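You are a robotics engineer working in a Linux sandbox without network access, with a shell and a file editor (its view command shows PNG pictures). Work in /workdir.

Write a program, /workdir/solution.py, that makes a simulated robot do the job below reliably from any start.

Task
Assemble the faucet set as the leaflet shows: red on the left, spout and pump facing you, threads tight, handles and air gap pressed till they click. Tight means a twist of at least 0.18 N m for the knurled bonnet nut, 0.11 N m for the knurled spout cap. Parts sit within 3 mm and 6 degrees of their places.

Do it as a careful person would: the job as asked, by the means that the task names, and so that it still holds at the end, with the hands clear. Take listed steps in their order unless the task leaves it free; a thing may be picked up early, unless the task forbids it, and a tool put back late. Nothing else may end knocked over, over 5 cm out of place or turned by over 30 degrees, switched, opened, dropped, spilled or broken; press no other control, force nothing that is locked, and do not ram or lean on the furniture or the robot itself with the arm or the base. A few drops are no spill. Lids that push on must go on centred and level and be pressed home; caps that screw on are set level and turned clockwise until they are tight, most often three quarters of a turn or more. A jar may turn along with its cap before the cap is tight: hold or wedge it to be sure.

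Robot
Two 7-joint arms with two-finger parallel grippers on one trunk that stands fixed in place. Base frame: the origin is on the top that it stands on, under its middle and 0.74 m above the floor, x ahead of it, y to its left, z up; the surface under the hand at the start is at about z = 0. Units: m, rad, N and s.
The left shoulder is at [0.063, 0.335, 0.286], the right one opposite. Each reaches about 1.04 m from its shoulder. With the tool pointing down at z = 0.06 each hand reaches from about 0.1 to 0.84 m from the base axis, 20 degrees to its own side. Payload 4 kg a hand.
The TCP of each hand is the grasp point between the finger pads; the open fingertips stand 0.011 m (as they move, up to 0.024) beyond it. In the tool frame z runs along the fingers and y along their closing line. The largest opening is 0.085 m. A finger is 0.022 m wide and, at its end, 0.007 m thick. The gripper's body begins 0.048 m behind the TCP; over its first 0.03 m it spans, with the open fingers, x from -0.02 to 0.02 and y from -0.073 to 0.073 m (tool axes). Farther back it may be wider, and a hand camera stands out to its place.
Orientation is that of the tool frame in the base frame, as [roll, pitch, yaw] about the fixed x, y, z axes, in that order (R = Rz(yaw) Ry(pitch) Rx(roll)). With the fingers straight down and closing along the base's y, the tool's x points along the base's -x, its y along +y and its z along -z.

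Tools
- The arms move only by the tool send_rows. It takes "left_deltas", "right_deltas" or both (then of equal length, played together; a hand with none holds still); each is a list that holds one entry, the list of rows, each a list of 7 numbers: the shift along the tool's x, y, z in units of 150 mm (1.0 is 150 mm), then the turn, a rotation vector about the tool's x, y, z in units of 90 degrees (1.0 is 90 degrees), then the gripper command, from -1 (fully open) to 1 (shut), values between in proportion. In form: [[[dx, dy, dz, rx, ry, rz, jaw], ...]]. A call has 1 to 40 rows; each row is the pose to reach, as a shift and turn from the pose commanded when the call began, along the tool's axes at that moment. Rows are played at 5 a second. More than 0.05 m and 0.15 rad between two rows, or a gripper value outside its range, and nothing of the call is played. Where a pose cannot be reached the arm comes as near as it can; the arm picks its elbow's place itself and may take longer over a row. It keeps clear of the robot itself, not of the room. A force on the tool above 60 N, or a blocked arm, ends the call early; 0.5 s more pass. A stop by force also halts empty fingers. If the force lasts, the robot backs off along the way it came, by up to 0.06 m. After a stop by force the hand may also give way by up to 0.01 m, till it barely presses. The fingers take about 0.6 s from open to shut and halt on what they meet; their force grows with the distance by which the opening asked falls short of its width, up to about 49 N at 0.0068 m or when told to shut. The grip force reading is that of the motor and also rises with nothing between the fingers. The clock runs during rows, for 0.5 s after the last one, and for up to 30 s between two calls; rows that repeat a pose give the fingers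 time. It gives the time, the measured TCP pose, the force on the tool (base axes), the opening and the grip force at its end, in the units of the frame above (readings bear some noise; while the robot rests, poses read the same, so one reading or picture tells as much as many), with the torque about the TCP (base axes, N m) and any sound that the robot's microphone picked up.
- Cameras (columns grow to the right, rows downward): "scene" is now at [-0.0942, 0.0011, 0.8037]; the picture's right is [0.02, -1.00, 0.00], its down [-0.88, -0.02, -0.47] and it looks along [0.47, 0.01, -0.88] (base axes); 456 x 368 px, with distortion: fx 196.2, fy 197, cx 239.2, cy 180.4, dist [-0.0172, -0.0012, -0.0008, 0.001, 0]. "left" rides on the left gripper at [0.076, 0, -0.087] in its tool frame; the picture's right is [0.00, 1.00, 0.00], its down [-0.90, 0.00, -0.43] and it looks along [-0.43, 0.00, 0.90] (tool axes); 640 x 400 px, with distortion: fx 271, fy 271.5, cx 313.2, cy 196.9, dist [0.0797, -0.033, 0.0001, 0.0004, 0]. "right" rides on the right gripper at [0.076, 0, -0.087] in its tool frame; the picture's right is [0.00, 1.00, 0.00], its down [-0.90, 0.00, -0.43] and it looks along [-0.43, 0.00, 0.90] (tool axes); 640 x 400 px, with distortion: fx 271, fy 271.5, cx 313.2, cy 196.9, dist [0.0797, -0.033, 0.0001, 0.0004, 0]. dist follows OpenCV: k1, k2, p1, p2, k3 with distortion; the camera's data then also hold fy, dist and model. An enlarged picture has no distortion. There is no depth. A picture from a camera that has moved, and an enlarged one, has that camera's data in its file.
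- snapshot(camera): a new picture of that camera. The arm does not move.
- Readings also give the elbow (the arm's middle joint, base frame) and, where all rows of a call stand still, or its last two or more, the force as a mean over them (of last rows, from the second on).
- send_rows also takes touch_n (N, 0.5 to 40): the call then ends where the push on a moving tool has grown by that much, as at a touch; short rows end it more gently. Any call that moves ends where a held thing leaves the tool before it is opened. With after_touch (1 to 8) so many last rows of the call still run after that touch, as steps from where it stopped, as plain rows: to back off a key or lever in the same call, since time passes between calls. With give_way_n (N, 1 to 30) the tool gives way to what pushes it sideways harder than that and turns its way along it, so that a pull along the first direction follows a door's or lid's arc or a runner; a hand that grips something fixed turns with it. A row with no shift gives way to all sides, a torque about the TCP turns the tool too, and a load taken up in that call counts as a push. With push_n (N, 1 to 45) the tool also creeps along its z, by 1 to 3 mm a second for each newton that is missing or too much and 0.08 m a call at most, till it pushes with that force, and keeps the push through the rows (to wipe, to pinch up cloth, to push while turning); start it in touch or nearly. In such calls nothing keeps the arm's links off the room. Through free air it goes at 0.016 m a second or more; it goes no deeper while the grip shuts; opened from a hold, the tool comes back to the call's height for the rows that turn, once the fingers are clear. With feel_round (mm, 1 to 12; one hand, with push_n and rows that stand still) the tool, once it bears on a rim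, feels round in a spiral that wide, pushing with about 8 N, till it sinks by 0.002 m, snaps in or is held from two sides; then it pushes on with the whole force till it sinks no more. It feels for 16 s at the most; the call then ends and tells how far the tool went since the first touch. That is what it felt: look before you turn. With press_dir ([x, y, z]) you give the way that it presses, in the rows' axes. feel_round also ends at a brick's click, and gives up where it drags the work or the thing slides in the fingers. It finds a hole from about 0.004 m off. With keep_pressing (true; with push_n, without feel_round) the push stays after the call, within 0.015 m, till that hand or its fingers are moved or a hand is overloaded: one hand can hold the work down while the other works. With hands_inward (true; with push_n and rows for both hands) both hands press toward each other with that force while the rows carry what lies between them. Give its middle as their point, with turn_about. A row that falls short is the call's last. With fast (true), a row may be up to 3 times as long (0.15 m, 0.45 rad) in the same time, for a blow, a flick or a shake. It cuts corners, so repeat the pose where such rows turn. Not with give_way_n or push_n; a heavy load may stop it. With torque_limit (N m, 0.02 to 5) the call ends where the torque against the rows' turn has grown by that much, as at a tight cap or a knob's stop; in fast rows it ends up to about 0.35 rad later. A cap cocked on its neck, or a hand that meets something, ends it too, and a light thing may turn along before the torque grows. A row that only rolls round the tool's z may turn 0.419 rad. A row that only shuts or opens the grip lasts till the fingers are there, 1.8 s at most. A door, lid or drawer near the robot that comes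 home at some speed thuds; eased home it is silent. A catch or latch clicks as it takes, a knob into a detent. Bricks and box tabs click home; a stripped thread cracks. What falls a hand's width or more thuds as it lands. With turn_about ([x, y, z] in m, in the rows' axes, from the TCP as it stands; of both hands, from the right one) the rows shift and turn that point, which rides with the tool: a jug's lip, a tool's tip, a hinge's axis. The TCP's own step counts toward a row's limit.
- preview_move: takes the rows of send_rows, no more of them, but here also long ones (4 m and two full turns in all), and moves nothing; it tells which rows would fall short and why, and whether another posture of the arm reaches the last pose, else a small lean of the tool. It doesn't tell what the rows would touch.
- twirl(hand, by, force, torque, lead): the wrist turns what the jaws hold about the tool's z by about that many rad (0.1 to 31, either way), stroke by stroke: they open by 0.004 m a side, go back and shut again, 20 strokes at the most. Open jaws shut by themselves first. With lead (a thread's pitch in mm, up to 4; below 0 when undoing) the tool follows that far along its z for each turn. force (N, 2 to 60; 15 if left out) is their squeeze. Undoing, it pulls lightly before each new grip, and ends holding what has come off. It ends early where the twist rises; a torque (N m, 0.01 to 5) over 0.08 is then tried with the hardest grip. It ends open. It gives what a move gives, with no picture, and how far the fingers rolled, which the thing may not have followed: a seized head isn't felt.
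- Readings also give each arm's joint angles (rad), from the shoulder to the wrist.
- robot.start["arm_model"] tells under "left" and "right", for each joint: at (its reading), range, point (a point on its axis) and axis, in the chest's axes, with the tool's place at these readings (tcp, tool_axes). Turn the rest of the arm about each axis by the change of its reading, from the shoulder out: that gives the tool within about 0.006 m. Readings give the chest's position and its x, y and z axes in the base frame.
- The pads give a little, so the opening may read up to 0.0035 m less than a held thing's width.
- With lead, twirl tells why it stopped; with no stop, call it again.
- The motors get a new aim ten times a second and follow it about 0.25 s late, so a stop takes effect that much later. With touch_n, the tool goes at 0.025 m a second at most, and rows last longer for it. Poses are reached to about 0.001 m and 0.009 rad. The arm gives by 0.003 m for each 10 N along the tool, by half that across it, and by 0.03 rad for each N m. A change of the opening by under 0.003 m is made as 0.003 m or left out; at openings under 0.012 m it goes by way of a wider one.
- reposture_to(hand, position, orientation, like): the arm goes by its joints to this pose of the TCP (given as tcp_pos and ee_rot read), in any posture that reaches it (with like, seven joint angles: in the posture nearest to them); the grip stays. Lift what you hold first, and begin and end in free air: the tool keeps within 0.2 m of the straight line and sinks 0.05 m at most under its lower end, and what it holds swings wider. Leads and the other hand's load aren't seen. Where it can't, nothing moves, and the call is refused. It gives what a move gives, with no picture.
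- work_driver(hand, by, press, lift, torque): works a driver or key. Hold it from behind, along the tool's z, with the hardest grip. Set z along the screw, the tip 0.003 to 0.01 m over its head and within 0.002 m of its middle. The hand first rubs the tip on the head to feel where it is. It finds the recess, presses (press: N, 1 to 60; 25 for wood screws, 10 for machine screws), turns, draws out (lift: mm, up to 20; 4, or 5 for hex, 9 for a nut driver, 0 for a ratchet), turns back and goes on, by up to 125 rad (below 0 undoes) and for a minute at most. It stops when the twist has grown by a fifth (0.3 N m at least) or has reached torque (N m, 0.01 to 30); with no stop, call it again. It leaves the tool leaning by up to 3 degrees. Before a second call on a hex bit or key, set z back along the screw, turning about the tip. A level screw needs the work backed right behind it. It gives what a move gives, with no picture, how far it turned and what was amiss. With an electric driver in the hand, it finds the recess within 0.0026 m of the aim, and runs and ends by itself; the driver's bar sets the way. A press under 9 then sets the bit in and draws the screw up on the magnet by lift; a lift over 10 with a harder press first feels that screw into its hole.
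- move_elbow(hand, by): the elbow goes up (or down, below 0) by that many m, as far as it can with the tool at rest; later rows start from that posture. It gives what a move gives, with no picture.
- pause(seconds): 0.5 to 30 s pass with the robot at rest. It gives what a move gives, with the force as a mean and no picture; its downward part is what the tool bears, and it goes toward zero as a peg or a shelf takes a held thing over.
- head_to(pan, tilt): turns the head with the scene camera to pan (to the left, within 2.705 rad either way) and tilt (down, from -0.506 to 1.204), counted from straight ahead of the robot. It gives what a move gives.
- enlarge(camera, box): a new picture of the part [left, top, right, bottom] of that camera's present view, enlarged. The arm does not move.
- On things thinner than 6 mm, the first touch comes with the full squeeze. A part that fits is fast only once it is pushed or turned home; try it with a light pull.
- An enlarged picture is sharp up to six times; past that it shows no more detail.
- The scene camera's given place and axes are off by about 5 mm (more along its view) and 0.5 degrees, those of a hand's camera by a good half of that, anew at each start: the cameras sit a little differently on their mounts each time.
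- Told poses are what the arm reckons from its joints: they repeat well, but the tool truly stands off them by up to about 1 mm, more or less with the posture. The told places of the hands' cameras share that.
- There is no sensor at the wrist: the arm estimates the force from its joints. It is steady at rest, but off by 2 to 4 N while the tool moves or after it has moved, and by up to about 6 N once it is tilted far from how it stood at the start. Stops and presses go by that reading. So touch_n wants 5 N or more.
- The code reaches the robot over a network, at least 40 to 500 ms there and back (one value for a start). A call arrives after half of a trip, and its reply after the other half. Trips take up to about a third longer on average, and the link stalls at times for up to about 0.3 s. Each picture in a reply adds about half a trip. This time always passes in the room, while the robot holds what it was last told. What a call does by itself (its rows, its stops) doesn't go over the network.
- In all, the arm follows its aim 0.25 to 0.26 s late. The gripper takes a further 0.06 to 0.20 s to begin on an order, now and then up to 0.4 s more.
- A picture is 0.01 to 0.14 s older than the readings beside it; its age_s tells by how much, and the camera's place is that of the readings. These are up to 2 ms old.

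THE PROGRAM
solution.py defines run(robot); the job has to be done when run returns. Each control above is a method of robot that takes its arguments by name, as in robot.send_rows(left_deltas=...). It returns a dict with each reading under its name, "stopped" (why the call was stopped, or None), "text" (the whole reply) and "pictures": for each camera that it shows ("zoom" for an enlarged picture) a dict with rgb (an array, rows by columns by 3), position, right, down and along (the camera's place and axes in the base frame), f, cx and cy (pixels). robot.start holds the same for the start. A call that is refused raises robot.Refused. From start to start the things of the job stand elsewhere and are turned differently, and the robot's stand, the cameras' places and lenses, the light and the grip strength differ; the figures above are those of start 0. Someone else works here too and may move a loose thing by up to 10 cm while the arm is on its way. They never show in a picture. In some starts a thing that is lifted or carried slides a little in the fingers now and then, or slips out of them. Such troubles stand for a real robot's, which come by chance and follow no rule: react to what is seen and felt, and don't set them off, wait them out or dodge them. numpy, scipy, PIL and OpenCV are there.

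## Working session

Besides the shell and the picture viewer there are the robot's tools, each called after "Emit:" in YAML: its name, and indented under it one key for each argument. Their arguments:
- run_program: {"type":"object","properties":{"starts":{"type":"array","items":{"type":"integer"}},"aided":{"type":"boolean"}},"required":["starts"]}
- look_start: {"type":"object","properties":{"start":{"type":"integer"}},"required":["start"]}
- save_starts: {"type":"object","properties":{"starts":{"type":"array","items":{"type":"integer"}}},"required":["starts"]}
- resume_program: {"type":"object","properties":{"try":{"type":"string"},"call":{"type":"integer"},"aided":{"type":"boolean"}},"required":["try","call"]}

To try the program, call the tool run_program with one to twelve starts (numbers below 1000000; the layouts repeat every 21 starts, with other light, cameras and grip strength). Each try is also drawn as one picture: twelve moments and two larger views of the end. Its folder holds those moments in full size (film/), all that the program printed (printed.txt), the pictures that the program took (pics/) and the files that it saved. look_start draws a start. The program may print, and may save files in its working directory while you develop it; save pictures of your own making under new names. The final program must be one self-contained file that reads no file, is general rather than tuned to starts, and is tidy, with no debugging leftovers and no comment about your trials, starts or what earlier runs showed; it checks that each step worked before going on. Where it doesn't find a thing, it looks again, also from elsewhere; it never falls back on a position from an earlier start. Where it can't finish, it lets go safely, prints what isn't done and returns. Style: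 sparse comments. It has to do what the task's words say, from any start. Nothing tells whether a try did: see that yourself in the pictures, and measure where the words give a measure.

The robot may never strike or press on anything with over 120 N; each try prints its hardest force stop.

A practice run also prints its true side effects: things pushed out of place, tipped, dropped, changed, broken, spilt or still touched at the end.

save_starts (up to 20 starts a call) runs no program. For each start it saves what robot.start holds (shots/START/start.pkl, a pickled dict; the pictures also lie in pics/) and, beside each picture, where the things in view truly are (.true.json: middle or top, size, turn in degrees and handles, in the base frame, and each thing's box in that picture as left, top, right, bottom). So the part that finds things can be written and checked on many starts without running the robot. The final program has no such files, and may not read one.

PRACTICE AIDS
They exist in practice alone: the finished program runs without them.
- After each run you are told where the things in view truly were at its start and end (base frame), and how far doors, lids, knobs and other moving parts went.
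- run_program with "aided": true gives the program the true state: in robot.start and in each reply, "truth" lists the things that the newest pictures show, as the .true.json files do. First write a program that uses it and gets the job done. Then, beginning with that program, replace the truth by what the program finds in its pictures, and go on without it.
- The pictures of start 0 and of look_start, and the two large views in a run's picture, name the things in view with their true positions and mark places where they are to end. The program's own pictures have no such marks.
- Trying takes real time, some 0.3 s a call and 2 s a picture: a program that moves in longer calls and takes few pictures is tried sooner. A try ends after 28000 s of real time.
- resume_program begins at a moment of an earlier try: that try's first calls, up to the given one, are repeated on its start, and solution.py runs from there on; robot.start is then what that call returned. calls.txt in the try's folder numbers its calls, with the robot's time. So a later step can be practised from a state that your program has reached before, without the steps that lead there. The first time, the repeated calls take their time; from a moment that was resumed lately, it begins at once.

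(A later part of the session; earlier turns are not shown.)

```bash
cd /workdir && cat src/40_arm.py src/50_bench.py
```

```text
# ---------------------------------------------------------------- arms

OPEN = 0.085


def spin(axis, angles):
    return Rotation.from_rotvec(np.multiply.outer(angles, axis)).as_matrix()


def zyz(R):
    """Both sets of z-y-z angles of each rotation."""
    a = np.stack([np.arctan2(R[:, 1, 2], R[:, 0, 2]), np.arccos(np.clip(R[:, 2, 2], -1, 1)),
                  np.arctan2(R[:, 2, 1], -R[:, 2, 0])], -1)
    return a, wrap(a * [1, -1, 1] + [np.pi, 0, np.pi])


class Linkage:
    """The arm as a ball joint, a hinge and a ball joint."""
    SWIVELS = np.linspace(-1.2, 1.2, 13) + 0.01

    def __init__(self, model, chest):
        T, points, axes = pose(), [], []
        for point, axis, at in zip(model['point'], model['axis'], model['at']):
            points.append(apply(T, point))
            axes.append(T[:3, :3] @ axis)
            T = T @ about(point, turn(axis, -at))
        self.signs = np.sign(np.sum(axes, 1))
        self.shoulder = np.array([*points[0][:2], points[1][2]]) + chest
        self.lengths = np.diff([points[1][2], points[3][2], points[5][2], apply(T, model['tcp'])[2]])
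        self.flange = T[:3, :3] @ np.transpose(model['tool_axes'])
        self.low, self.high = np.transpose(model['range'])

    def forward(self, q):
        """The tool's pose, and the places of shoulder, elbow and wrist."""
        R, points = np.eye(3), [self.shoulder]
        for i, angle in enumerate(q * self.signs):
            R = R @ turn(EY if i % 2 else EZ, angle)[:3, :3]
            if i % 2:
                points.append(points[-1] + R[:, 2] * self.lengths[i // 2])
        return pose(points[3], R @ self.flange), np.array(points[:3])

    def inverse(self, T, near=None, pull=0.1):
        """The easiest posture for a pose and its strain, or None."""
        upper, fore, hand = self.lengths
        reach = T[:3, 3] - hand * T[:3, 2] - self.shoulder
        d = np.linalg.norm(reach)
        bend = np.arccos(np.clip((d * d - upper ** 2 - fore ** 2) / (2 * upper * fore), -1, 1))
        if not 0.3 < bend < self.high[3] - 0.06:
            return None, np.inf
        u = reach / d
        up = unit(EZ - u[2] * u)
        along = (d * d + upper ** 2 - fore ** 2) / (2 * d)
        out = np.outer(np.cos(self.SWIVELS), up) + np.outer(np.sin(self.SWIVELS), np.cross(u, up))
        z = (along * u + np.sqrt(upper ** 2 - along ** 2) * out) / upper
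        y = np.cross(out, u)
        arm = np.stack([np.cross(y, z), y, z], -1)
        wrist = zyz((arm @ turn(EY, bend)[:3, :3]).transpose(0, 2, 1) @ T[:3, :3] @ self.flange.T)[0]
        q = np.vstack([np.column_stack([s, np.full(len(s), bend), wrist]) for s in zyz(arm)]) * self.signs
        room = np.minimum(q - self.low, self.high - q)
        strain = 4 * (np.maximum(0.5 - room, 0) ** 2).sum(1) + np.tile(self.SWIVELS ** 2, 2)
        strain += 0.1 * q[:, 2] ** 2 + 4 * np.maximum(0.5 - q[:, 5], 0) ** 2
        forearm = self.shoulder + np.linspace(upper * z, np.tile(reach, (len(z), 1)), 5)
        for column, clear in (((0, 0), 0.125), (self.shoulder[:2] * [1, -1], 0.17)):
            strain += 300 * np.tile(np.maximum(clear - np.linalg.norm(forearm[..., :2] - column, axis=2).min(0), 0), 2)
        strain[np.delete(room, 3, 1).min(1) < 0.08] = np.inf
        best = np.argmin(strain if near is None else strain + pull * ((q - near) ** 2).sum(1))
        return (q[best], strain[best]) if np.isfinite(strain[best]) else (None, np.inf)


class Arm:
    def __init__(self, cell, name):
        start = cell.robot.start
        self.cell, self.name, self.side = cell, name, 1 if name == 'left' else -1
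        self.links = Linkage(start['arm_model'][name], np.array(start['chest position']))
        self.aim, self.opening = self.pose, OPEN
        self.camera = inv(self.pose) @ eye_of(start['pictures'][name])
        self.load = None        # the part in the fingers
        self.held = pose()      # its pose in the tool's frame
        self.shown = None       # that pose as the camera last showed it

    def read(self, key):
        return np.array(self.cell.reading[f'{self.name}_{key}'])

    @property
    def pose(self):
        return pose(self.read('tcp_pos'), Rotation.from_euler('xyz', self.read('ee_rot')).as_matrix())

    @property
    def joints(self):
        return self.read('joint angles')

    @property
    def width(self):
        return float(self.read('grip_width'))

    @property
    def force(self):
        return self.read('wrist_force')

    @property
    def limbs(self):
        """Its column, upper arm and forearm as shapes at their poses."""
        joints = np.vstack([self.links.shoulder * [1, 1, 0], self.links.forward(self.joints)[1]])
        return [(limb_shape(round(np.linalg.norm(b - a) / MM)), pointing(a / MM, b - a))
                for a, b in zip(joints, joints[1:])]

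    def call(self, name, aim=None, **arguments):
        """Makes a call that moves the arm; tells whether it ran to its end."""
        reply = self.cell.call(name, **arguments)
        short = reply['stopped'] or 'out of reach' in reply['text']
        self.aim = self.pose if short or aim is None else aim
        if self.load and ('left the tool' in reply['text'] or self.width < 0.003):
            raise Lost('it slipped out of the fingers')
        return not short

    def rows(self, poses):
        """The poses as rows, with rotation vectors that run on smoothly past half a turn."""
        jaw, rows, last = float(np.clip(1 - 2 * self.opening / OPEN, -1, 1)), [], np.zeros(3)
        for D in [inv(self.aim) @ T for T in poses]:
            r = rotvec(D)
            last = min(r, r - 2 * np.pi * unit(r), key=lambda r: np.linalg.norm(r - last))
            rows.append([*map(float, D[:3, 3] / 0.15), *map(float, last / (np.pi / 2)), jaw])
        return {self.name + '_deltas': [rows]}

    def reaches(self, poses):
        poses = poses[::-1][::len(poses) // 40 + 1][::-1]
        return 'every row is in reach' in self.cell.call('preview_move', **self.rows(poses))['text']

    def play(self, poses, **options):
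        for i in range(0, len(poses), 40):
            some = poses[i:i + 40]
            if not self.call('send_rows', None if 'push_n' in options else some[-1], **self.rows(some), **options):
                return False
        return True

    def line(self, *goals, step=0.04, swing=0.14, **options):
        poses, here = [], self.aim
        for goal in goals:
            far, angle = gap(here, goal)
            count = max(1, int(np.ceil(max(far / step, angle / swing))))
            poses += [blend(here, goal, (i + 1) / count) for i in range(count)]
            here = goal
        return self.play(poses, **options)

    def go(self, *goals, **options):
        if not self.line(*goals, **options):
            raise Trouble('the hand could not get there')

    def feel(self, *goals, step=0.004, force=9):
        """Moves slowly through the goals; tells whether it got there without a touch."""
        return self.line(*goals, step=step, swing=0.03, touch_n=force)

    def push(self, force, rows=10, **options):
        self.play([self.aim] * rows, push_n=force, press_dir=(-self.aim[2, :3]).tolist(), **options)

    def jaws(self, opening):
        self.opening = opening
        self.play([self.aim])
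        return self.width

    def jump(self, T, q):
        return self.call('reposture_to', T, hand=self.name, position=T[:3, 3].tolist(), like=q.tolist(),
                         orientation=Rotation.from_matrix(T[:3, :3]).as_euler('xyz').tolist())


class Cell:
    """The robot with its latest readings and its cameras."""

    def __init__(self, robot):
        self.robot, self.reading, self.clicked = robot, dict(robot.start), False
        self.arms = [Arm(self, 'left'), Arm(self, 'right')]
        self.lenses = robot.start['pictures']
        self.wood = {name: bench_tone(picture) for name, picture in self.lenses.items()}
        self.mounts = {name: pose() for name in self.lenses}

    def call(self, name, **arguments):
        try:
            reply = getattr(self.robot, name)(**arguments)
        except self.robot.Refused as refusal:
            reply = {'stopped': 'refused', 'text': str(refusal)}
        self.reading.update(reply)
        self.clicked |= 'snap' in reply['text']
        return reply

    def photograph(self, camera, eye, points):
        """An enlarged picture of the points, as far as the camera at eye has them in its field."""
        lens = self.lenses[camera]
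        size = np.array(lens['rgb'].shape[1::-1])
        p = apply(inv(eye @ self.mounts[camera]), points)
        uv = np.clip((lens['cx'], lens['cy']) + lens['f'] * p[:, :2] / np.maximum(p[:, 2:], 0.02), 0, size)
        half = size / 2 * np.clip(((np.ptp(uv, axis=0) + 12) / size).max(), 0.2, 1)
        middle = np.clip((uv.min(0) + uv.max(0)) / 2, half, size - half)
        box = np.round([*(middle - half), *(middle + half)]).astype(int).tolist()
        picture = self.call('enlarge', camera=camera, box=box)['pictures']['zoom']
        return View(picture, eye_of(picture) @ self.mounts[camera], self.wood[camera])


# ---------------------------------------------------------------- the bench and plans on it

CELL, CORNER, CELLS = 0.002, np.array([-0.2, -1.0]), (600, 1000)
ROOF = 0.064                # the deck's underside
LEVELS = (0, 0.084, 0.104)  # the tops of bench, deck and deck plate
TAKE_RISE, PUT_RISE = 0.14, 0.06
TAKE_GAPS = (0.007, 0.0035)


def cells(points):
    at = np.clip(((points[..., :2] - CORNER) / CELL).astype(int), 0, np.array(CELLS) - 1)
    return at[..., 0], at[..., 1]


def disc(radius):
    return cv2.getStructuringElement(cv2.MORPH_ELLIPSE, (2 * round(radius / CELL) + 1,) * 2)


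class Relief:
    """The height of everything on the bench, also widened by several margins."""
    MARGINS = (0, 0.002, 0.004, 0.008, 0.014, 0.024)
    PRICES = (np.inf, 16, 6, 2.5, 0.8, 0.25, 0)

    def __init__(self, ground, points):
        self.ground, self.points = ground, points
        self.layers = self.widened(points)
        self.top = self.layers[0]

    def widened(self, points):
        top = self.ground.copy()
        np.maximum.at(top, cells(points), points[:, 2].astype(np.float32))
        return [cv2.dilate(top, disc(margin)) for margin in self.MARGINS]

    def floors(self):
        """The layers of what is lower than the deck."""
        return self.widened(self.points[self.points[:, 2] < ROOF - 0.0005])

    def sunk(self, points, margin):
        return (self.layers[self.MARGINS.index(margin)][cells(points)] - points[..., 2]).max(initial=-1)

    def touching(self, points):
        return (self.layers[1][cells(points)] > points[..., 2]).sum()

    def price(self, points, tucked=False):
        """The price of the least margin round the points; tucked ones may be under the deck."""
        at, z = cells(points), points[..., 2] - 0.001
        for i, margin in enumerate(self.MARGINS):
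            clear = self.layers[i][at] < z
            if tucked:
                clear |= (self.floors[i][at] < z) & (z < ROOF - 0.003 - margin)
            if not clear.all():
                return self.PRICES[i]
        return 0


@dataclasses.dataclass
class Stance:
    """A tool pose to work at, with the poses and posture to come from."""
    cost: float = np.inf
    tool: np.ndarray = None
    entry: np.ndarray = None
    hover: np.ndarray = None
    posture: np.ndarray = None
    opening: float = OPEN


@dataclasses.dataclass
class Move:
    """A way to take a part and slide it free; with a width of 0, to push it with shut fingers."""
    cost: float = np.inf
    arm: Arm = None
    width: float = 0.0
    take: Stance = None
    slide: np.ndarray = None
    seats: bool = False


def cheapest(options):
    return min(options, key=lambda option: option.cost, default=Stance())


class Bench:
    def __init__(self, arms):
        self.arms, self.parts, self.pose = arms, catalogue(), None
        self.valve, self.deck, self.jig = valve_shape(), deck_shape(), jig_shape()
        self.misses = []    # arms with tool poses at which something went wrong
        axes = [c + CELL * (np.arange(n) + 0.5) for c, n in zip(CORNER, CELLS)]
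        self.grid = np.stack(np.meshgrid(*axes, 0, indexing='ij'), -1)[:, :, 0].astype(np.float32)
        self.bare, self.cluttered = np.zeros((2, *CELLS), bool)
        feet = [np.zeros(3)] + [arm.links.shoulder for arm in arms]
        away = np.min([np.linalg.norm(self.grid[..., :2] - foot[:2], axis=2) for foot in feet], axis=0)
        self.body, self.shaded = Relief((away < 0.048) * np.float32(0.36), -EZ[None]), away < 0.1

    def place(self, part):
        return self.pose @ shift(0, *np.array(part.place) * MM) @ turn(EZ, part.facing)

    def seated(self, part, rise=0.0):
        """The part's pose, put straight over its place but turned as it is."""
        return pose(self.place(part)[:3, 3] + EZ * rise) @ turn(EZ, yaw_of(part.pose))

    def things(self, *without):
        fixed = [(shape, self.pose) for shape in (self.valve, self.deck, self.jig) if self.pose is not None]
        return fixed + [(p.shape, p.pose) for p in self.parts if p not in without and p.pose is not None]

    def covers(self, points, margin=0.0):
        """Whether the points are over the bench."""
        return (np.abs(apply(inv(self.pose), points)[..., :2]) < np.array([0.44, 0.64]) - margin).all(-1)

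    def under(self, points):
        """Which of the points are under the deck, or nearly."""
        return (np.abs(apply(inv(self.pose), points)) < (0.066, 0.226, ROOF)).all(-1)

    def levels(self, point):
        """The heights on which a part at this point may lie."""
        x, y = np.abs(apply(inv(self.pose), point)[:2])
        return LEVELS[:1 + (x < 0.063 and y < 0.223) + (x < 0.031 and y < 0.133)]

    def level(self, part):
        return min(self.levels(part.middle), key=lambda level: abs(level - part.points()[:, 2].min()))

    def locate(self, part, T):
        if not part.order:
            x = inv(T)[:3, :3] @ (EX if abs(T[2, 2]) > 0.95 else np.cross(EZ, T[:3, 2]))
            T = T @ turn(EZ, np.arctan2(x[1], x[0]))
        part.pose, footprint = T, np.zeros(CELLS, np.uint8)
        footprint[cells(part.points())] = 1
        self.cluttered &= cv2.dilate(footprint, disc(0.012)) == 0

    def amid_clutter(self, points):
        """Whether the points lie on an unknown thing that is much bigger than they are."""
        labels, at = ndimage.label(self.cluttered)[0], cells(points)
        counts = np.bincount(labels[at], minlength=2)
        label = counts[1:].argmax() + 1
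        return counts[label] > 0.5 * len(points) and (labels == label).sum() > 4 * len(set(zip(*at)))

    def note(self, view):
        """Marks where the view shows bare bench, and where something that is no known thing."""
        at, _, inside = view.pixels(self.grid)
        known = np.minimum(view.robot, view.depths(self.things()))
        k = 2 * int(0.004 * view.f / view.eye[2, 3]) + 1
        inside &= (cv2.erode(known, np.ones((k, k), np.uint8))[at] > 8) & self.covers(self.grid)
        wood = view.colours[WOOD][at] > 0.4
        steep = np.linalg.norm(self.grid[..., :2] - view.eye[:2, 3], axis=2) < 0.5 * view.eye[2, 3]
        self.cluttered[inside] = (~wood & (steep | ~self.bare))[inside]
        self.bare[inside] = ~self.cluttered[inside]

    def clutter(self):
        """Heights for unknown things: those that hide the far edge are tall, and a wide one is the leaning leaflet."""
        if self.pose is None:
            return np.zeros(CELLS, np.float32)
        mask = cv2.morphologyEx((self.cluttered & ~self.shaded).astype(np.uint8), cv2.MORPH_OPEN, disc(0.006))
        mask = ndimage.binary_fill_holes(mask).astype(np.uint8)
        _, labels, stats, _ = cv2.connectedComponentsWithStats(mask)
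        wide = (stats[labels, cv2.CC_STAT_WIDTH] * CELL > 0.25) & (mask > 0)
        run = np.zeros(CELLS, np.float32)
        for i in np.flatnonzero(wide.any(1)):
            run[i] = wide[i] * (CELL + ndimage.maximum_filter1d(run[i - 1], 2 * (i % 2) + 1))
        tall = np.isin(labels, labels[(mask > 0) & ~self.covers(self.grid + EX * 0.02)])
        return np.select([wide, tall], [np.minimum(0.02 + 2.3 * run, 0.29), 0.29], mask * 0.08).astype(np.float32)

    def relief(self, without=None, columns=True):
        points = [apply(T, shape.skin[:, :3]) for shape, T in self.things(without)]
        return Relief(np.maximum(self.body.top * columns, self.clutter()), np.vstack(points + [-EZ]))

    def room(self, relief, height):
        """How good each cell is to work at: far from all that is higher than height, and in easy reach."""
        taken = (relief.top > height) | ~self.covers(self.grid, 0.03)
        room = np.minimum(cv2.distanceTransform((~taken).astype(np.uint8), cv2.DIST_L2, 5) * CELL, 0.13)
        reach = np.array([np.linalg.norm(self.grid[..., :2] - arm.links.shoulder[:2], axis=2) for arm in self.arms])
        return room - 0.3 * np.maximum(np.abs(reach - 0.47) - 0.14, 0).min(0) - 0.02 * reach.max(0)

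    def entry(self, T, opening):
        """The pose from which the last of the way to T runs along the fingers, and whether it leads under the deck."""
        fingers = finger_shape(opening).hull(0.01)
        if T[2, 3] > ROOF + 0.02 or not self.under(apply(T, fingers)).any():
            return T @ shift(z=-0.035), False
        ways = [T @ shift(z=-depth) for depth in (0.035, 0.055, 0.075, 0.1)]
        return next((way for way in ways if not self.under(apply(way, fingers)).any()), ways[-1]), True

    def missed(self, arm, T):
        return sum(other is arm and near(T, miss, 0.03, 0.45) for other, miss in self.misses)

    def stance(self, arm, relief, T, width, rise, gaps=(0.0035,)):
        """What it costs the arm to come down from rise above T and work there."""
        if T[2, 2] > 0.05:
            return Stance()
        options, (entry, tucked) = [], self.entry(T, min(width + 2 * gaps[0], OPEN) if width else 0)
        for room in gaps:
            hand = hand_points(opening := min(width + 2 * room, OPEN) if width else 0)
            price = relief.price(apply(T, hand), tucked)
            if price < np.inf:
                price = max(price, relief.price(apply((T + entry) / 2, hand), tucked), relief.price(apply(entry, hand)))
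            options.append((price + 300 * (gaps[0] - room), opening))
        price, opening = min(options)
        q, strain = arm.links.inverse(T) if price < np.inf else (None, 0)
        if q is None:
            return Stance()
        forearm = np.linspace(*arm.links.forward(q)[1][1:], 8)[:, None] + circle(1, 1) * 0.035 - EZ * 0.05
        if relief.sunk(forearm, 0.024) > 0:
            return Stance()
        price += 0.6 * (np.pi - lean_of(T)) ** 2 + 20 * max(np.linalg.norm(T[:3, 3] - arm.links.shoulder) - 0.68, 0)
        price += 4 * self.missed(arm, T)
        inward = unit((arm.links.shoulder - T[:3, 3]) * [1, 1, 0])
        for nearer in (0, 0.04):
            hover = at_height(pose(inward * nearer) @ entry, T[2, 3] + rise)
            above, more = arm.links.inverse(hover, q, 1.0)
            if above is not None and np.abs(above - q).max() < 1.0:
                return Stance(price + (strain + more) / 2 + 50 * nearer, T, entry, hover, above, opening)
        return Stance()

    def slides(self, part, relief):
        """The shifts, shortest first, after which the part can be lifted clear of the deck."""
        points, under = part.points(0.005), self.under
        if not under(points).any() or points[:, 2].min() > 0.015:
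            return [np.zeros(3)]
        found = []
        for way in circle(1, 0.39):
            steps = np.outer(np.arange(0.01, 0.16, 0.005), way)
            paths = points + steps[:, None] + EZ * 0.004
            blocked = under(paths).any(1)
            if not blocked[-1]:
                count = np.argmin(blocked) + 2
                path = paths[:count][~under(paths[:count])]
                inward = np.diff(under(paths[:count]).sum(1)).max(initial=0) > 3
                if not inward and relief.sunk(path, 0.002) < 0:
                    found.append(steps[:count][-1])
        return sorted(found, key=np.linalg.norm)

    def take(self, arm, relief, part, T, grip, slides=(np.zeros(3),)):
        best = cheapest(self.stance(arm, relief, T @ S @ grip.tool, grip.width, TAKE_RISE, TAKE_GAPS) for S in part.twins)
        for slide in slides if best.cost < np.inf else ():
            if relief.price(apply(pose(slide) @ best.tool, hand_points(grip.width))) < np.inf:
                return Move(grip.cost + best.cost, arm, grip.width, best, slide)
        return Move()

    def seatings(self, part, relief):
        """The poses in which the part may go on, each with the price of turning it afterwards."""
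        place = self.place(part)
        found = [(0, place @ S) for S in part.twins]
        jutting = part.shape.hull()[np.linalg.norm(part.shape.hull()[:, :2], axis=1) > 0.03]
        for way in (1, -1) if part.order == 1 else ():
            yaws = itertools.takewhile(lambda yaw: relief.sunk(apply(place @ turn(EZ, yaw), jutting), 0.008) < 0,
                                       way * np.arange(15, 166, 15) * DEG)
            found += [(2 + abs(yaw), place @ turn(EZ, yaw)) for yaw in list(yaws)[1::2]]
        return found + [(price + 1, shift(z=part.sinks * MM) @ T) for price, T in found if part.sinks]

    def layings(self, part, relief, held=None):
        """Poses in which the part may be let go on the bench, each with the price of going on from it."""
        found, merit = [], self.room(relief, 0)
        seaters = self.puts(part, relief, [grip for grip in part.grips if grip.seats], self.seatings(part, relief),
                            part.entry * MM + PUT_RISE)
        ways = [part.resting(rest) for rest in part.rests] + ([] if held is None else [downward() @ held])
        for _ in range(4):
            spot = self.grid[np.unravel_index(merit.argmax(), CELLS)].astype(float)
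            merit[np.linalg.norm(self.grid - spot, axis=2) < 0.15] = -1
            for (i, T), yaw in itertools.product(enumerate(ways), np.arange(0, 2 * np.pi, np.pi / 4)):
                goal = part.shape.standing(pose(spot) @ turn(EZ, yaw) @ T)
                price = relief.price(apply(goal, part.shape.hull(0.008)) + EZ * 0.003)
                if price < 1:
                    onward = self.best_move(part, goal, relief, seaters).cost if i < len(part.rests) else np.inf
                    price += min(onward, 20 + 3 * lean_of(T) + 10 * (i == len(part.rests)))
                    twins = part.twins[::1 if part.order else 2] if 0.3 < lean_of(T) < 2.8 else [pose()]
                    found += [(price + 800 * rise, shift(z=rise) @ goal @ S) for S in twins
                              for rise in ([0] if held is None else [0, 0.004, 0.012, 0.03])]
        return found

    def put(self, arm, relief, tool, width, goals, rise):
        best = Stance()
        for price, goal in sorted(goals, key=lambda option: option[0]):
            if price < best.cost:
                stance = self.stance(arm, relief, goal @ tool, width, rise)
                best = cheapest([best, dataclasses.replace(stance, cost=stance.cost + price)])
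        return best

    def puts(self, part, relief, grips, goals, rise):
        """The arms and grips that get the part to one of the goals, the cheapest first."""
        found = [(self.put(arm, relief, grip.tool, grip.width, goals, rise).cost, arm, grip)
                 for arm, grip in itertools.product(self.arms, grips)]
        return sorted((option for option in found if option[0] < np.inf), key=lambda option: option[0] + option[2].cost)

    def best_move(self, part, T, relief, puts, slides=(np.zeros(3),)):
        best = Move()
        for price, arm, grip in puts:
            if price + grip.cost < best.cost:
                move = self.take(arm, relief, part, T, grip, slides)
                best = cheapest([best, dataclasses.replace(move, cost=move.cost + price)])
        return best

    def pushers(self, part, way, aside):
        """Poses of the shut hand behind the part, or in one of its holes, for a push that way."""
        points, middle = part.points(0.004), part.middle * [1, 1, 0] + aside * np.cross(EZ, way)
        across = (points - middle) @ np.cross(EZ, way)
        ahead = ((points - middle) @ way)[np.abs(across) < 0.006]
        if not len(ahead) or aside and np.ptp(across) < 0.06:
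            return
        behind = ahead.min()
        leans = [pose()] + [turn(axis, lean * DEG) for axis in circle(1, 1) for lean in (15, 30, 45)]
        for side, lean in itertools.product(range(4), leans):
            T = lean @ downward(np.arctan2(way[1], way[0]) + side * np.pi / 2) @ shift(z=-tip_reach(0))
            T = shift(z=-apply(T, hand_points(0))[:, 2].min()) @ T
            for back, up in itertools.product((0.017, 0.026), (0.003, 0.007)):
                yield pose(middle + way * (behind - back) + EZ * up) @ T, back - 0.011
            for hook in part.hooks if lean_of(lean) == 0 and lean_of(part.pose) < 0.1 else ():
                yield pose(apply(part.pose, hook) * [1, 1, 0] + EZ * 0.014) @ T, 0

    def nudges(self, part, relief, aside):
        """Pushes with shut fingers, so far aside of its middle, priced by the room that they leave the part."""
        everything, room, points = self.relief(), self.room(relief, 0.03), part.points(0.004) + EZ * 0.002

        def gain(step):
            return room[cells(points + step)].mean() - room[cells(points)].mean()

        for way in circle(1, 0.39):
            steps = list(itertools.takewhile(lambda step: relief.touching(points + step) <= relief.touching(points),
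                                             np.outer(np.arange(0.015, 0.24, 0.01), way)))
            tried = sum(np.linalg.norm(part.middle - at) < 0.015 and way @ other > 0.7 for at, other in part.pushes)
            push, drag = (max(some, key=gain, default=0 * way) for some in (steps[:7], steps))
            for (T, run_up), arm in itertools.product(self.pushers(part, way, aside) if gain(drag) > 0.004 else (), self.arms):
                take = self.stance(arm, everything if run_up else relief, T, 0, TAKE_RISE)
                for step in np.outer((1, 0.75, 0.5), push if run_up else drag) if take.cost < np.inf else ():
                    stroke = step + way * run_up
                    price = relief.price(apply(T, hand_points(0)) + np.linspace(0 * way, stroke, 10)[:, None])
                    if price < np.inf and gain(step) > 0.003 and arm.links.inverse(pose(stroke) @ T)[0] is not None:
                        yield Move(take.cost + price + 6 * tried - 150 * gain(step), arm, 0, take, stroke)

    def plan(self, part, seat=True):
        """The best way to take the part to its place or, failing that, to a better one on the bench."""
        relief = self.relief(part)
        slides = self.slides(part, relief)
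        grips = [grip for grip in part.grips
                 if any(self.take(arm, relief, part, part.pose, grip, slides).cost < np.inf for arm in self.arms)]
        puts = self.puts(part, relief, [grip for grip in grips if grip.seats and seat], self.seatings(part, relief),
                         part.entry * MM + PUT_RISE)
        best = dataclasses.replace(self.best_move(part, part.pose, relief, puts, slides), seats=True)
        if grips and best.cost > 12:
            puts = self.puts(part, relief, grips, self.layings(part, relief), PUT_RISE)
            move = self.best_move(part, part.pose, relief, puts, slides)
            best = move if move.cost + 6 < best.cost else best
        if best.cost < np.inf and best.take.cost < 15:
            return best
        pushes = (cheapest(self.nudges(part, relief, aside * MM)) for aside in (0, 12, -12, 24, -24))
        return next((move for move in pushes if move.cost < np.inf), best)

    def neighbour(self, part):
        """The loose part that lies nearest to this one, if it is near enough to be in the way."""
        tree = cKDTree(part.points(0.006))
        gaps = {p: tree.query(p.points(0.006))[0].min() for p in self.parts
                if p is not part and p.pose is not None and not p.fitted}
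        return min((p for p in gaps if gaps[p] < 0.07), key=gaps.get, default=None)

    def follow(self, move, part, before):
        """The move, adapted to where the part is now seen; None if it no longer suits."""
        tool = move.take.tool
        T = min((part.pose @ S @ inv(before) @ tool for S in part.twins), key=lambda T: gap(T, tool)[1])
        take = self.stance(move.arm, self.relief(part), T, move.width, TAKE_RISE, TAKE_GAPS)
        if near(T, tool, 0.02, 0.3) and take.cost < move.take.cost + (20 if near(T, tool, 0.003, 0.1) else 4):
            return dataclasses.replace(move, take=take)
        return None
```

```bash
cd /workdir && cat src/60_worker.py
```

```text
# ---------------------------------------------------------------- moving and looking

class Worker:
    """Moves the hands over the bench and keeps its picture of the bench up to date."""

    def __init__(self, robot):
        self.cell = Cell(robot)
        self.arms = self.cell.arms
        self.bench = Bench(self.arms)
        self.active = None
        self.posts = []     # the survey's stations: arm, tool pose, posture, and views with the points that they show

    def lifted(self, arm, arcs):
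        """The arcs, lifted over whatever stands in their way; first those that keep low and off the robot's columns."""
        relief, options = self.bench.relief(arm.load, columns=False), []
        hand = np.vstack([hand_points(arm.width), hand_points(arm.opening)])
        load = apply(arm.held, arm.load.shape.hull()) if arm.load else np.zeros((0, 3))
        for arc in arcs:
            lifts = [max(relief.sunk(apply(T, np.vstack([hand, load])), 0.024) + 0.02, 0) for T in arc]
            route = [shift(z=lift) @ T for lift, T in zip(ndimage.maximum_filter1d(lifts, 3), arc)]
            brushes = sum(self.bench.body.sunk(apply(T, hand), 0.024) > 0 for T in route)
            strikes = sum(self.bench.body.sunk(apply(T, load), 0.008) > 0 for T in route)
            options.append((max(*lifts, 0.15) + 0.03 * brushes + strikes, route))
        return [route for _, route in sorted(options, key=lambda option: option[0])]

    def routes(self, arm, T, q):
        """Ways to T along arcs of the joints."""
        half = (arm.joints + q) / 2
        middle = arm.links.forward(half)[0]
        vias = [arm.links.inverse(pose((0.42, y, 0.33), R), half, 1.0)[0] for y in (middle[1, 3] / 2, 0.25 * arm.side)
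                for R in (middle[:3, :3], downward(yaw_of(middle))[:3, :3])]
        arcs = [[arm.links.forward(a + (b - a) * t)[0] for a, b in zip(postures, postures[1:])
                 for t in np.linspace(0, 1, int(np.abs(b - a).max() / 0.08) + 2)]
                for postures in [(arm.joints, q)] + [(arm.joints, via, q) for via in vias if via is not None]]
        return [route + [T] for route in self.lifted(arm, [[arm.aim, *arc[1:-1], T] for arc in arcs])]

    def escapes(self, arm):
        """Short ways out of a corner, towards open space."""
        way = (0.42, 0.2 * arm.side, 0.42) - arm.aim[:3, 3]
        out = unit((arm.aim[:3, 3] - arm.links.shoulder) * [1, 1, 0])
        steps = [way * (0.45, 0.45, 0.8), 0.1 * out + 0.03 * EZ, 0.1 * EX + 0.03 * EZ, 0.1 * unit(way * [1, 1, 0]), 0.08 * EZ]
        return self.lifted(arm, [[pose(step * t) @ arm.aim for t in np.linspace(0, 1, 6)] for step in steps])

    def travel(self, arm, T, q, opening=OPEN):
        def move(*poses, step=0.045):
            arrived = arm.line(*poses, step=step)
            if self.cell.reading['stopped']:
                raise Trouble('the arm met something on its way')
            return arrived

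        if self.active not in (None, arm):
            self.park(self.active)
        self.active = arm
        move(*self.lifted(arm, [[arm.aim]])[0], step=0.03)
        if not arm.load:
            arm.opening = opening
        for _ in range(4):
            route = next(filter(arm.reaches, self.routes(arm, T, q)), None)
            if route and move(*route):
                break
            move(*next(filter(arm.reaches, self.escapes(arm)), [arm.aim]))
        else:
            if not (arm.jump(at_height(T, max(T[2, 3], 0.4)), q) and move(T)):
                self.bench.misses.append((arm, T))
                raise Trouble('the arm did not get there')
        if np.abs(arm.joints - q).max() > 0.8:
            arm.jump(T, q)

    def park(self, arm):
        T = shift(0.2, 0.62 * arm.side, 0.42) @ downward(0.6 * arm.side)
        self.active = arm
        self.travel(arm, T, arm.links.inverse(T, arm.joints)[0])
        self.active = None

    def look(self, arm, points, *ignored):
        """A view of the points, knowing what hides them: the robot, its load and other things."""
        view = self.cell.photograph(arm.name, arm.pose @ arm.camera, points)
        if arm.load:
            arm.load.pose = arm.pose @ arm.held
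        view.robot = view.depths([(finger_shape(arm.width), arm.pose), (limb_shape(600), pose()),
                                  *self.arms[0].limbs, *self.arms[1].limbs])
        things, k = view.depths(self.bench.things(*ignored)), 2 * int(0.003 * view.f / view.project(points)[1].mean()) + 1
        view.front = np.min([view.robot, things, cv2.erode(things, np.ones((k, k), np.uint8)) + 0.01], axis=0)
        return view

    def overlook(self, point, height, arms=None, yaws=range(-180, 180, 30), slant=pose()):
        """Brings a camera to a new place over the point, looking down past the fingers; gives its arm."""
        relief, options = self.bench.relief(), []
        for arm, yaw, lean, more in itertools.product(arms or self.arms, yaws, (0, 10, 20, 30), (0, 0.08)):
            inward = unit((arm.links.shoulder - point) * [1, 1, 0])
            T = (pose(point) @ slant @ turn(np.cross(EZ, inward), lean * DEG) @ shift(z=height + more)
                 @ downward(yaw * DEG, -13 * DEG) @ pose(-arm.camera[:3, 3]))
            q, strain = arm.links.inverse(T, arm.joints)
            hand, other = apply(T, hand_points(OPEN)), arm.links.shoulder[:2] * [1, -1]
            if q is not None and relief.sunk(hand, 0.024) < -0.02 and np.linalg.norm(hand[:, :2] - other, axis=1).min() > 0.09:
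                cost = strain + lean / 10 + 60 * more + 0.1 * np.abs(q - arm.joints).sum() + (arm is not self.active)
                options.append((cost + 9 * (near(T, arm.pose, 0.06, 1.0) + self.bench.missed(arm, T)), arm, T, q))
        if not options:
            raise Trouble('no camera gets there')
        _, arm, T, q = min(options, key=lambda option: option[0])
        self.travel(arm, T, q)
        return arm

    def find_deck(self):
        """Finds the deck roughly, with the head's camera."""
        bench, whole = self.bench, Shape(2)
        whole.skin = np.vstack([bench.deck.skin, bench.valve.skin[::4]])
        for pan in (0.0, 0.45, -0.45):
            self.cell.call('head_to', pan=pan, tilt=1.05)
            eye = eye_of(self.cell.call('snapshot', camera='scene')['pictures']['scene'])
            middle = eye[:3, 3] - eye[:3, 2] * eye[2, 3] / eye[2, 2]
            view = self.cell.photograph('scene', eye, box_around(middle, (0.21, 0.42, 0)))
            for _, T in Plan(view, middle, (0.25, 0.4)).search(whole, pose(), np.arange(-45, 46, 3) * DEG, 2):
                T = fit(view, [(bench.valve, T), (bench.deck, T)], spreads(6, 6, 2, 0.1, 0.1, 2), T) @ T
                colour, share = colouring(view, bench.valve, T)
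                if agreement(view, [(bench.valve, T)]) * colour > 0.3 and share > 0.9:
                    bench.pose = shift(*T[:2, 3]) @ turn(EZ, yaw_of(T))
                    return
        raise Trouble('the deck is not to be seen')

    def find_mount(self, arm):
        """Finds how the camera sits on the hand, from the edges of the open pads."""
        for x in (-0.15, -0.12, 0.1):
            self.overlook(apply(self.bench.pose, (x, 0.3 * arm.side, 0)), 0.42, [arm])
            tool, pads = arm.pose, pad_shape(arm.width)
            view = self.look(arm, apply(tool, box_around((0, 0, 0), (0.012, OPEN / 2 + 0.015, 0.02))))
            view.front = view.depths([])
            frame, spread = pose(tool[:3, 3], view.eye[:3, :3]), spreads(2, 2, 3, 0.25, 0.25, 0.25)
            starts = [pose(depth * MM * view.eye[:3, 2]) @ tool for depth in (0, -4, 4)]
            seen = [fit(view, [(pads, T)], spread, frame, rounds=(1, 0.4, 0.15, 0, 0)) @ T for T in starts]
            scores = [agreement(view, [(pads, T)], 0) for T in seen]
            if max(scores) > 0.6:
                self.cell.mounts[arm.name] = (self.cell.mounts[arm.name] @ inv(view.eye) @ tool
                                              @ inv(seen[np.argmax(scores)]) @ view.eye)
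                return
        raise Trouble('the hand camera does not show its fingers')

    def sight_deck(self, arm):
        """The deck's x, y and yaw, as the arm's camera sees them from opposite sides."""
        bench = self.bench
        for yaw in (0, 180):
            self.overlook(apply(bench.pose, (0, 0, 0.1)), 0.3, [arm], range(yaw - 45, yaw + 46, 15))
            view = self.look(arm, apply(bench.pose, box_around((0, 0, 0.11), (0.05, 0.21, 0.03))))
            view.front = view.robot
            T = bench.pose
            for far, angle in ((5, 2.5), (2, 1), (0.7, 0.3)):
                T = fit(view, [(bench.valve, T), (bench.deck, T)], spreads(far, far, 0.3, 0.05, 0.05, angle), T) @ T
            if agreement(view, [(bench.valve, T), (bench.deck, T)]) > 0.5:
                yield *T[:2, 3], yaw_of(T)

    def guesses(self, view, parts, fallen=False):
        """Poses of the parts in the view, each with its merit."""
        bench, plan, found = self.bench, Plan(view, *view.footprint()), []
        levels = LEVELS if fallen and view.pixels(apply(bench.pose, bench.deck.hull(0.02)))[2].any() else LEVELS[:1]
        lies = [(part, level, shift(z=level) @ part.resting(rest)) for part in parts
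                for rest in part.rests[:None if fallen else part.usual] for level in levels]
        for part, level, T in lies + [(part, 0, T) for part in parts for T in part.stands]:
            for score, guess in plan.search(part.shape, T, part.yaws(T), 3):
                points = apply(guess, part.shape.hull())
                if level not in bench.levels(points.mean(0)):
                    continue
                seen = match(view, part.shape, [(guess, spreads(3, 3, 0.5, 0.3, 0.3, 4))], rounds=(1, 0))
                if seen.plausible(0.42) and seen.share > 0.15:
                    refuted = any(np.linalg.norm(seen.pose[:3, 3] - place) < 0.025 for place in part.refuted)
                    doubt = 0.2 * (refuted or bench.amid_clutter(points)) + 0.1 * (level > 0)
                    found.append((seen.likeness * (score * seen.colour * seen.share) ** 0.3 - doubt, part, seen.pose, view))
        return found

    def identify(self, guesses, least=0.36):
        """Gives each part the best pose that no other explains better."""
        for merit, part, T, view in sorted(guesses, key=lambda guess: -guess[0]):
            if part.pose is None and merit > least:
                points, others = apply(T, part.shape.hull(0.006)), [p for p in self.bench.parts if p.pose is not None]
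                covered = view.depths([(p.shape, p.pose) for p in others if not p.fitted])[view.pixels(points)[0]] < 8
                if covered.mean() < 0.6 and all((cKDTree(p.points(0.006)).query(points)[0] < 0.008).mean() < 0.25
                                                for p in others):
                    self.bench.locate(part, T)

    def survey(self):
        bench, decks, self.posts = self.bench, [], []
        self.find_deck()
        for arm in self.arms:
            self.find_mount(arm)
            decks += self.sight_deck(arm)
            if decks:
                x, y, yaw = np.mean(decks, axis=0)
                bench.pose = shift(x, y) @ turn(EZ, yaw)
            for y in (0.15 * arm.side, 0.43 * arm.side):
                self.overlook(apply(bench.pose, (0.02, y, 0)), 0.47, [arm], [90 * arm.side + d for d in (0, -10, 10)])
                boxes = [apply(bench.pose, box_around((x, y, 0), (0.25, 0.17, 0))) for x in (-0.1, 0.16)]
                self.posts.append((arm, arm.aim, arm.joints, [(self.look(arm, box), box) for box in boxes]))
        if not decks:
            raise Trouble('the valve body is not where it seemed to be')
        views = [view for *_, sights in self.posts for view, _ in sights]
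        self.identify([guess for view in views for guess in self.guesses(view, bench.parts)])
        for view in views:
            bench.note(view)
            parts = view.depths([(p.shape, p.pose) for p in bench.parts if p.pose is not None])
            view.tones[cv2.erode(parts, np.ones((7, 7), np.uint8)) < 8] = 9
            view.colours = None

    def revisits(self, parts, around):
        """Guesses from the survey's stations, the nearest first; fallen parts count only where something has changed."""
        for arm, T, q, sights in sorted(self.posts, key=lambda post: abs(post[3][0][1][:, 1].mean() - around[1])):
            self.travel(arm, T, q)
            found = []
            for earlier, box in sights:
                view = self.look(arm, box)
                found += self.guesses(view, parts)
                view.keep_new(earlier)
                found += self.guesses(view, parts, True)
            yield found

    def scans(self, parts, around):
        """Guesses from all over the bench and in under the deck, the likeliest places first."""
        bench = self.bench
        looks = [((x, y, 0), 0.44, 0, 0.18) for x in (-0.22, 0.04, 0.28) for y in (-0.45, -0.15, 0.15, 0.45)]
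        looks += [((0.04 * side, y, 0), 0.34, 42 * side, 0.12) for side in (-1, 1) for y in (-0.11, 0.11)]
        looks = [(apply(bench.pose, point), *rest) for point, *rest in looks]
        looks.sort(key=lambda look: bench.bare[cells(box_around(look[0], (0.08, 0.1, 0)))].mean() + abs(look[2])
                   if around is None else np.linalg.norm(look[0] - around))
        for point, height, slant, half in looks:
            with contextlib.suppress(Trouble):
                arm = self.overlook(point, height, slant=turn(bench.pose[:3, 1], slant * DEG))
                view = self.look(arm, box_around(point, (half, half, 0)))
                yield self.guesses(view, parts, True)
                bench.note(view)

    def seek(self, part):
        """Looks for the part, however it lies; a doubtful find counts only after a whole round."""
        part.lose()
        parts = [p for p in self.bench.parts if p.pose is None and (p is part or p.last is None)]
        for search in [self.revisits] * (part.last is not None) + [self.scans]:
            found = []
            for guesses in search(parts, part.last):
                found += guesses
                self.identify(found, 0.62)
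                if part.pose is not None:
                    return
            self.identify(found)
            if part.pose is not None:
                return
        raise Trouble(f'the {part.name} is nowhere to be seen')

    def tumbles(self, view, part):
        """Fits of the part in each way that it can lie, where the view shows its middle."""
        eye, middle, level = view.eye[:3, 3], part.middle, self.bench.level(part)
        for rest in part.rests:
            T = shift(z=level) @ part.resting(rest)
            over = eye + (middle - eye) * (eye - apply(T, part.shape.hull().mean(0)))[2] / (eye - middle)[2]
            yaws = part.yaws(T)
            for yaw in yaws[::len(yaws) // 14 + 1]:
                yield match(view, part.shape, [(shift(*over[:2]) @ turn(EZ, yaw) @ T, spreads(4, 4, 0.3, 0.3, 0.3, 10))])

    def confirm(self, arm, part):
        """Looks closely at the part where it was last seen; tells whether it is there."""
        bench, close = self.bench, spreads(3, 3, 0.3, 0.3, 0.3, 3)
        view = self.look(arm, box_around(part.points(0.01), 0.02 if part.handled else 0.008), part)
        flat = part.settled(part.pose, bench.level(part))
        trials = [(flat, close)] * int(near(flat, part.pose, 0.008, 10 * DEG))
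        trials += [(part.pose, close), (part.pose, spreads(4, 4, 2, 5, 5, 5))]
        seen = match(view, part.shape, trials + [(part.pose, spreads(8, 8, 5, 12, 12, 12))] * part.handled)
        if part.handled:
            other = match(view, part.shape, [(max(self.tumbles(view, part), key=lambda seen: seen.weight).pose, close)])
            seen = other if other.weight > seen.weight + 0.2 and other.plausible() else seen
        for twin in [p for p in bench.parts if p.plain and part.plain and p is not part and not p.fitted]:
            other = match(view, twin.shape, [(at_height(seen.pose, 0), spreads(5, 5, 0.5, 0.3, 0.3, 3))])
            if other.plausible(max(seen.edge + 0.1, 0.6)):
                bench.locate(twin, other.pose)
                return False
        if there := seen.plausible(0.5) and seen.weight > (4.2 if part.plain else 2.5):
            bench.locate(part, seen.pose)
        return there

    def spot(self, arm, part):
        """Looks at the part and its surroundings, and for it if it has gone; tells whether it is in view."""
        if not self.confirm(arm, part):
            part.lose(refute=True)
            self.seek(part)
            return False
        self.bench.note(self.look(arm, box_around(part.points(0.02), (0.11, 0.11, 0)), part))
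        return True

    def sight_load(self, arm):
        """Measures how the part sits in the fingers."""
        part, tool = arm.load, arm.pose
        points = apply(arm.held, part.shape.hull(0.008))
        view = self.look(arm, apply(tool, box_around(points[np.abs(points[:, 0]) < 0.08], 0.008)), part)
        frame, spread = tool @ shift(z=0.008), spreads(1.5, 0.3, 2, 0.5, 3, 0.5)
        fresh = arm.shown is None
        before = arm.held if fresh else arm.shown
        trials = [(tool @ before, spreads(1.5, 0.5, 1.5, 0.4, 1, 0.7) if fresh else spread / 30), (tool @ before, spread)]
        trials += [(frame @ turn(EY, tilt * DEG) @ inv(frame) @ tool @ before, 2.5 * spread) for tilt in (0, 15, -15, 35, -35)]
        seen = match(view, part.shape, trials, frame, 0.08)
        if seen.share < 0.15:
            return
        changed = fresh or seen.trial > 0
        if seen.trial > 1:
            seen = match(view, part.shape, [(seen.pose, spread)], frame)
        if seen.edge < 0.4 or seen.colour < 0.1:
            raise Trouble('it cannot be made out in the fingers')
        if changed:
            # The camera judges distance poorly, so a change along its line of sight counts for less.
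            arm.shown, grasp = inv(tool) @ seen.pose, EZ * 0.008
            ray, moved = unit(grasp - arm.camera[:3, 3]), (apply(arm.shown @ inv(before), grasp) - grasp) / MM
            doubt = np.diag([1.5, 0.3, 0.5] if fresh else [2, 1, 2]) + np.outer(*[np.cross(ray, np.cross(moved, ray))] * 2)
            noise = 0.04 * np.eye(3) + (3 if fresh else 1) * np.outer(ray, ray)
            unheeded = noise @ np.linalg.solve(doubt + noise, moved) * MM
            arm.held = pose((arm.held - before)[:3, 3] - unheeded) @ arm.shown
        part.pose = tool @ arm.held

    def sight_place(self, arm, part, error=pose(), doubt=1.5):
        """By how much the part's place, as the camera sees it from here, is off its reckoned pose."""
        bench = self.bench
        centre = bench.place(part)[:3, 3] + EZ * part.entry * MM / 2
        view = self.look(arm, box_around(centre, (0.035, 0.035, 0.015 + part.entry * MM / 2)))
        firm = [p for p in bench.parts if p.fitted and p is not part and p.order not in (1, 2)]
        view.front = np.minimum(view.robot, view.depths([(p.shape, p.pose) for p in bench.parts
                                                         if p not in firm and p.pose is not None]))
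        things = [(bench.valve, bench.pose), (bench.deck, bench.pose)] + [(p.shape, p.pose) for p in firm]
        found = fit(view, [(shape, error @ T) for shape, T in things],
                    spreads(doubt, doubt, 0.2, 0.02, 0.02, 0.1), pose(centre)) @ error
        return found if agreement(view, [(shape, found @ T) for shape, T in things]) > 0.4 else error
```

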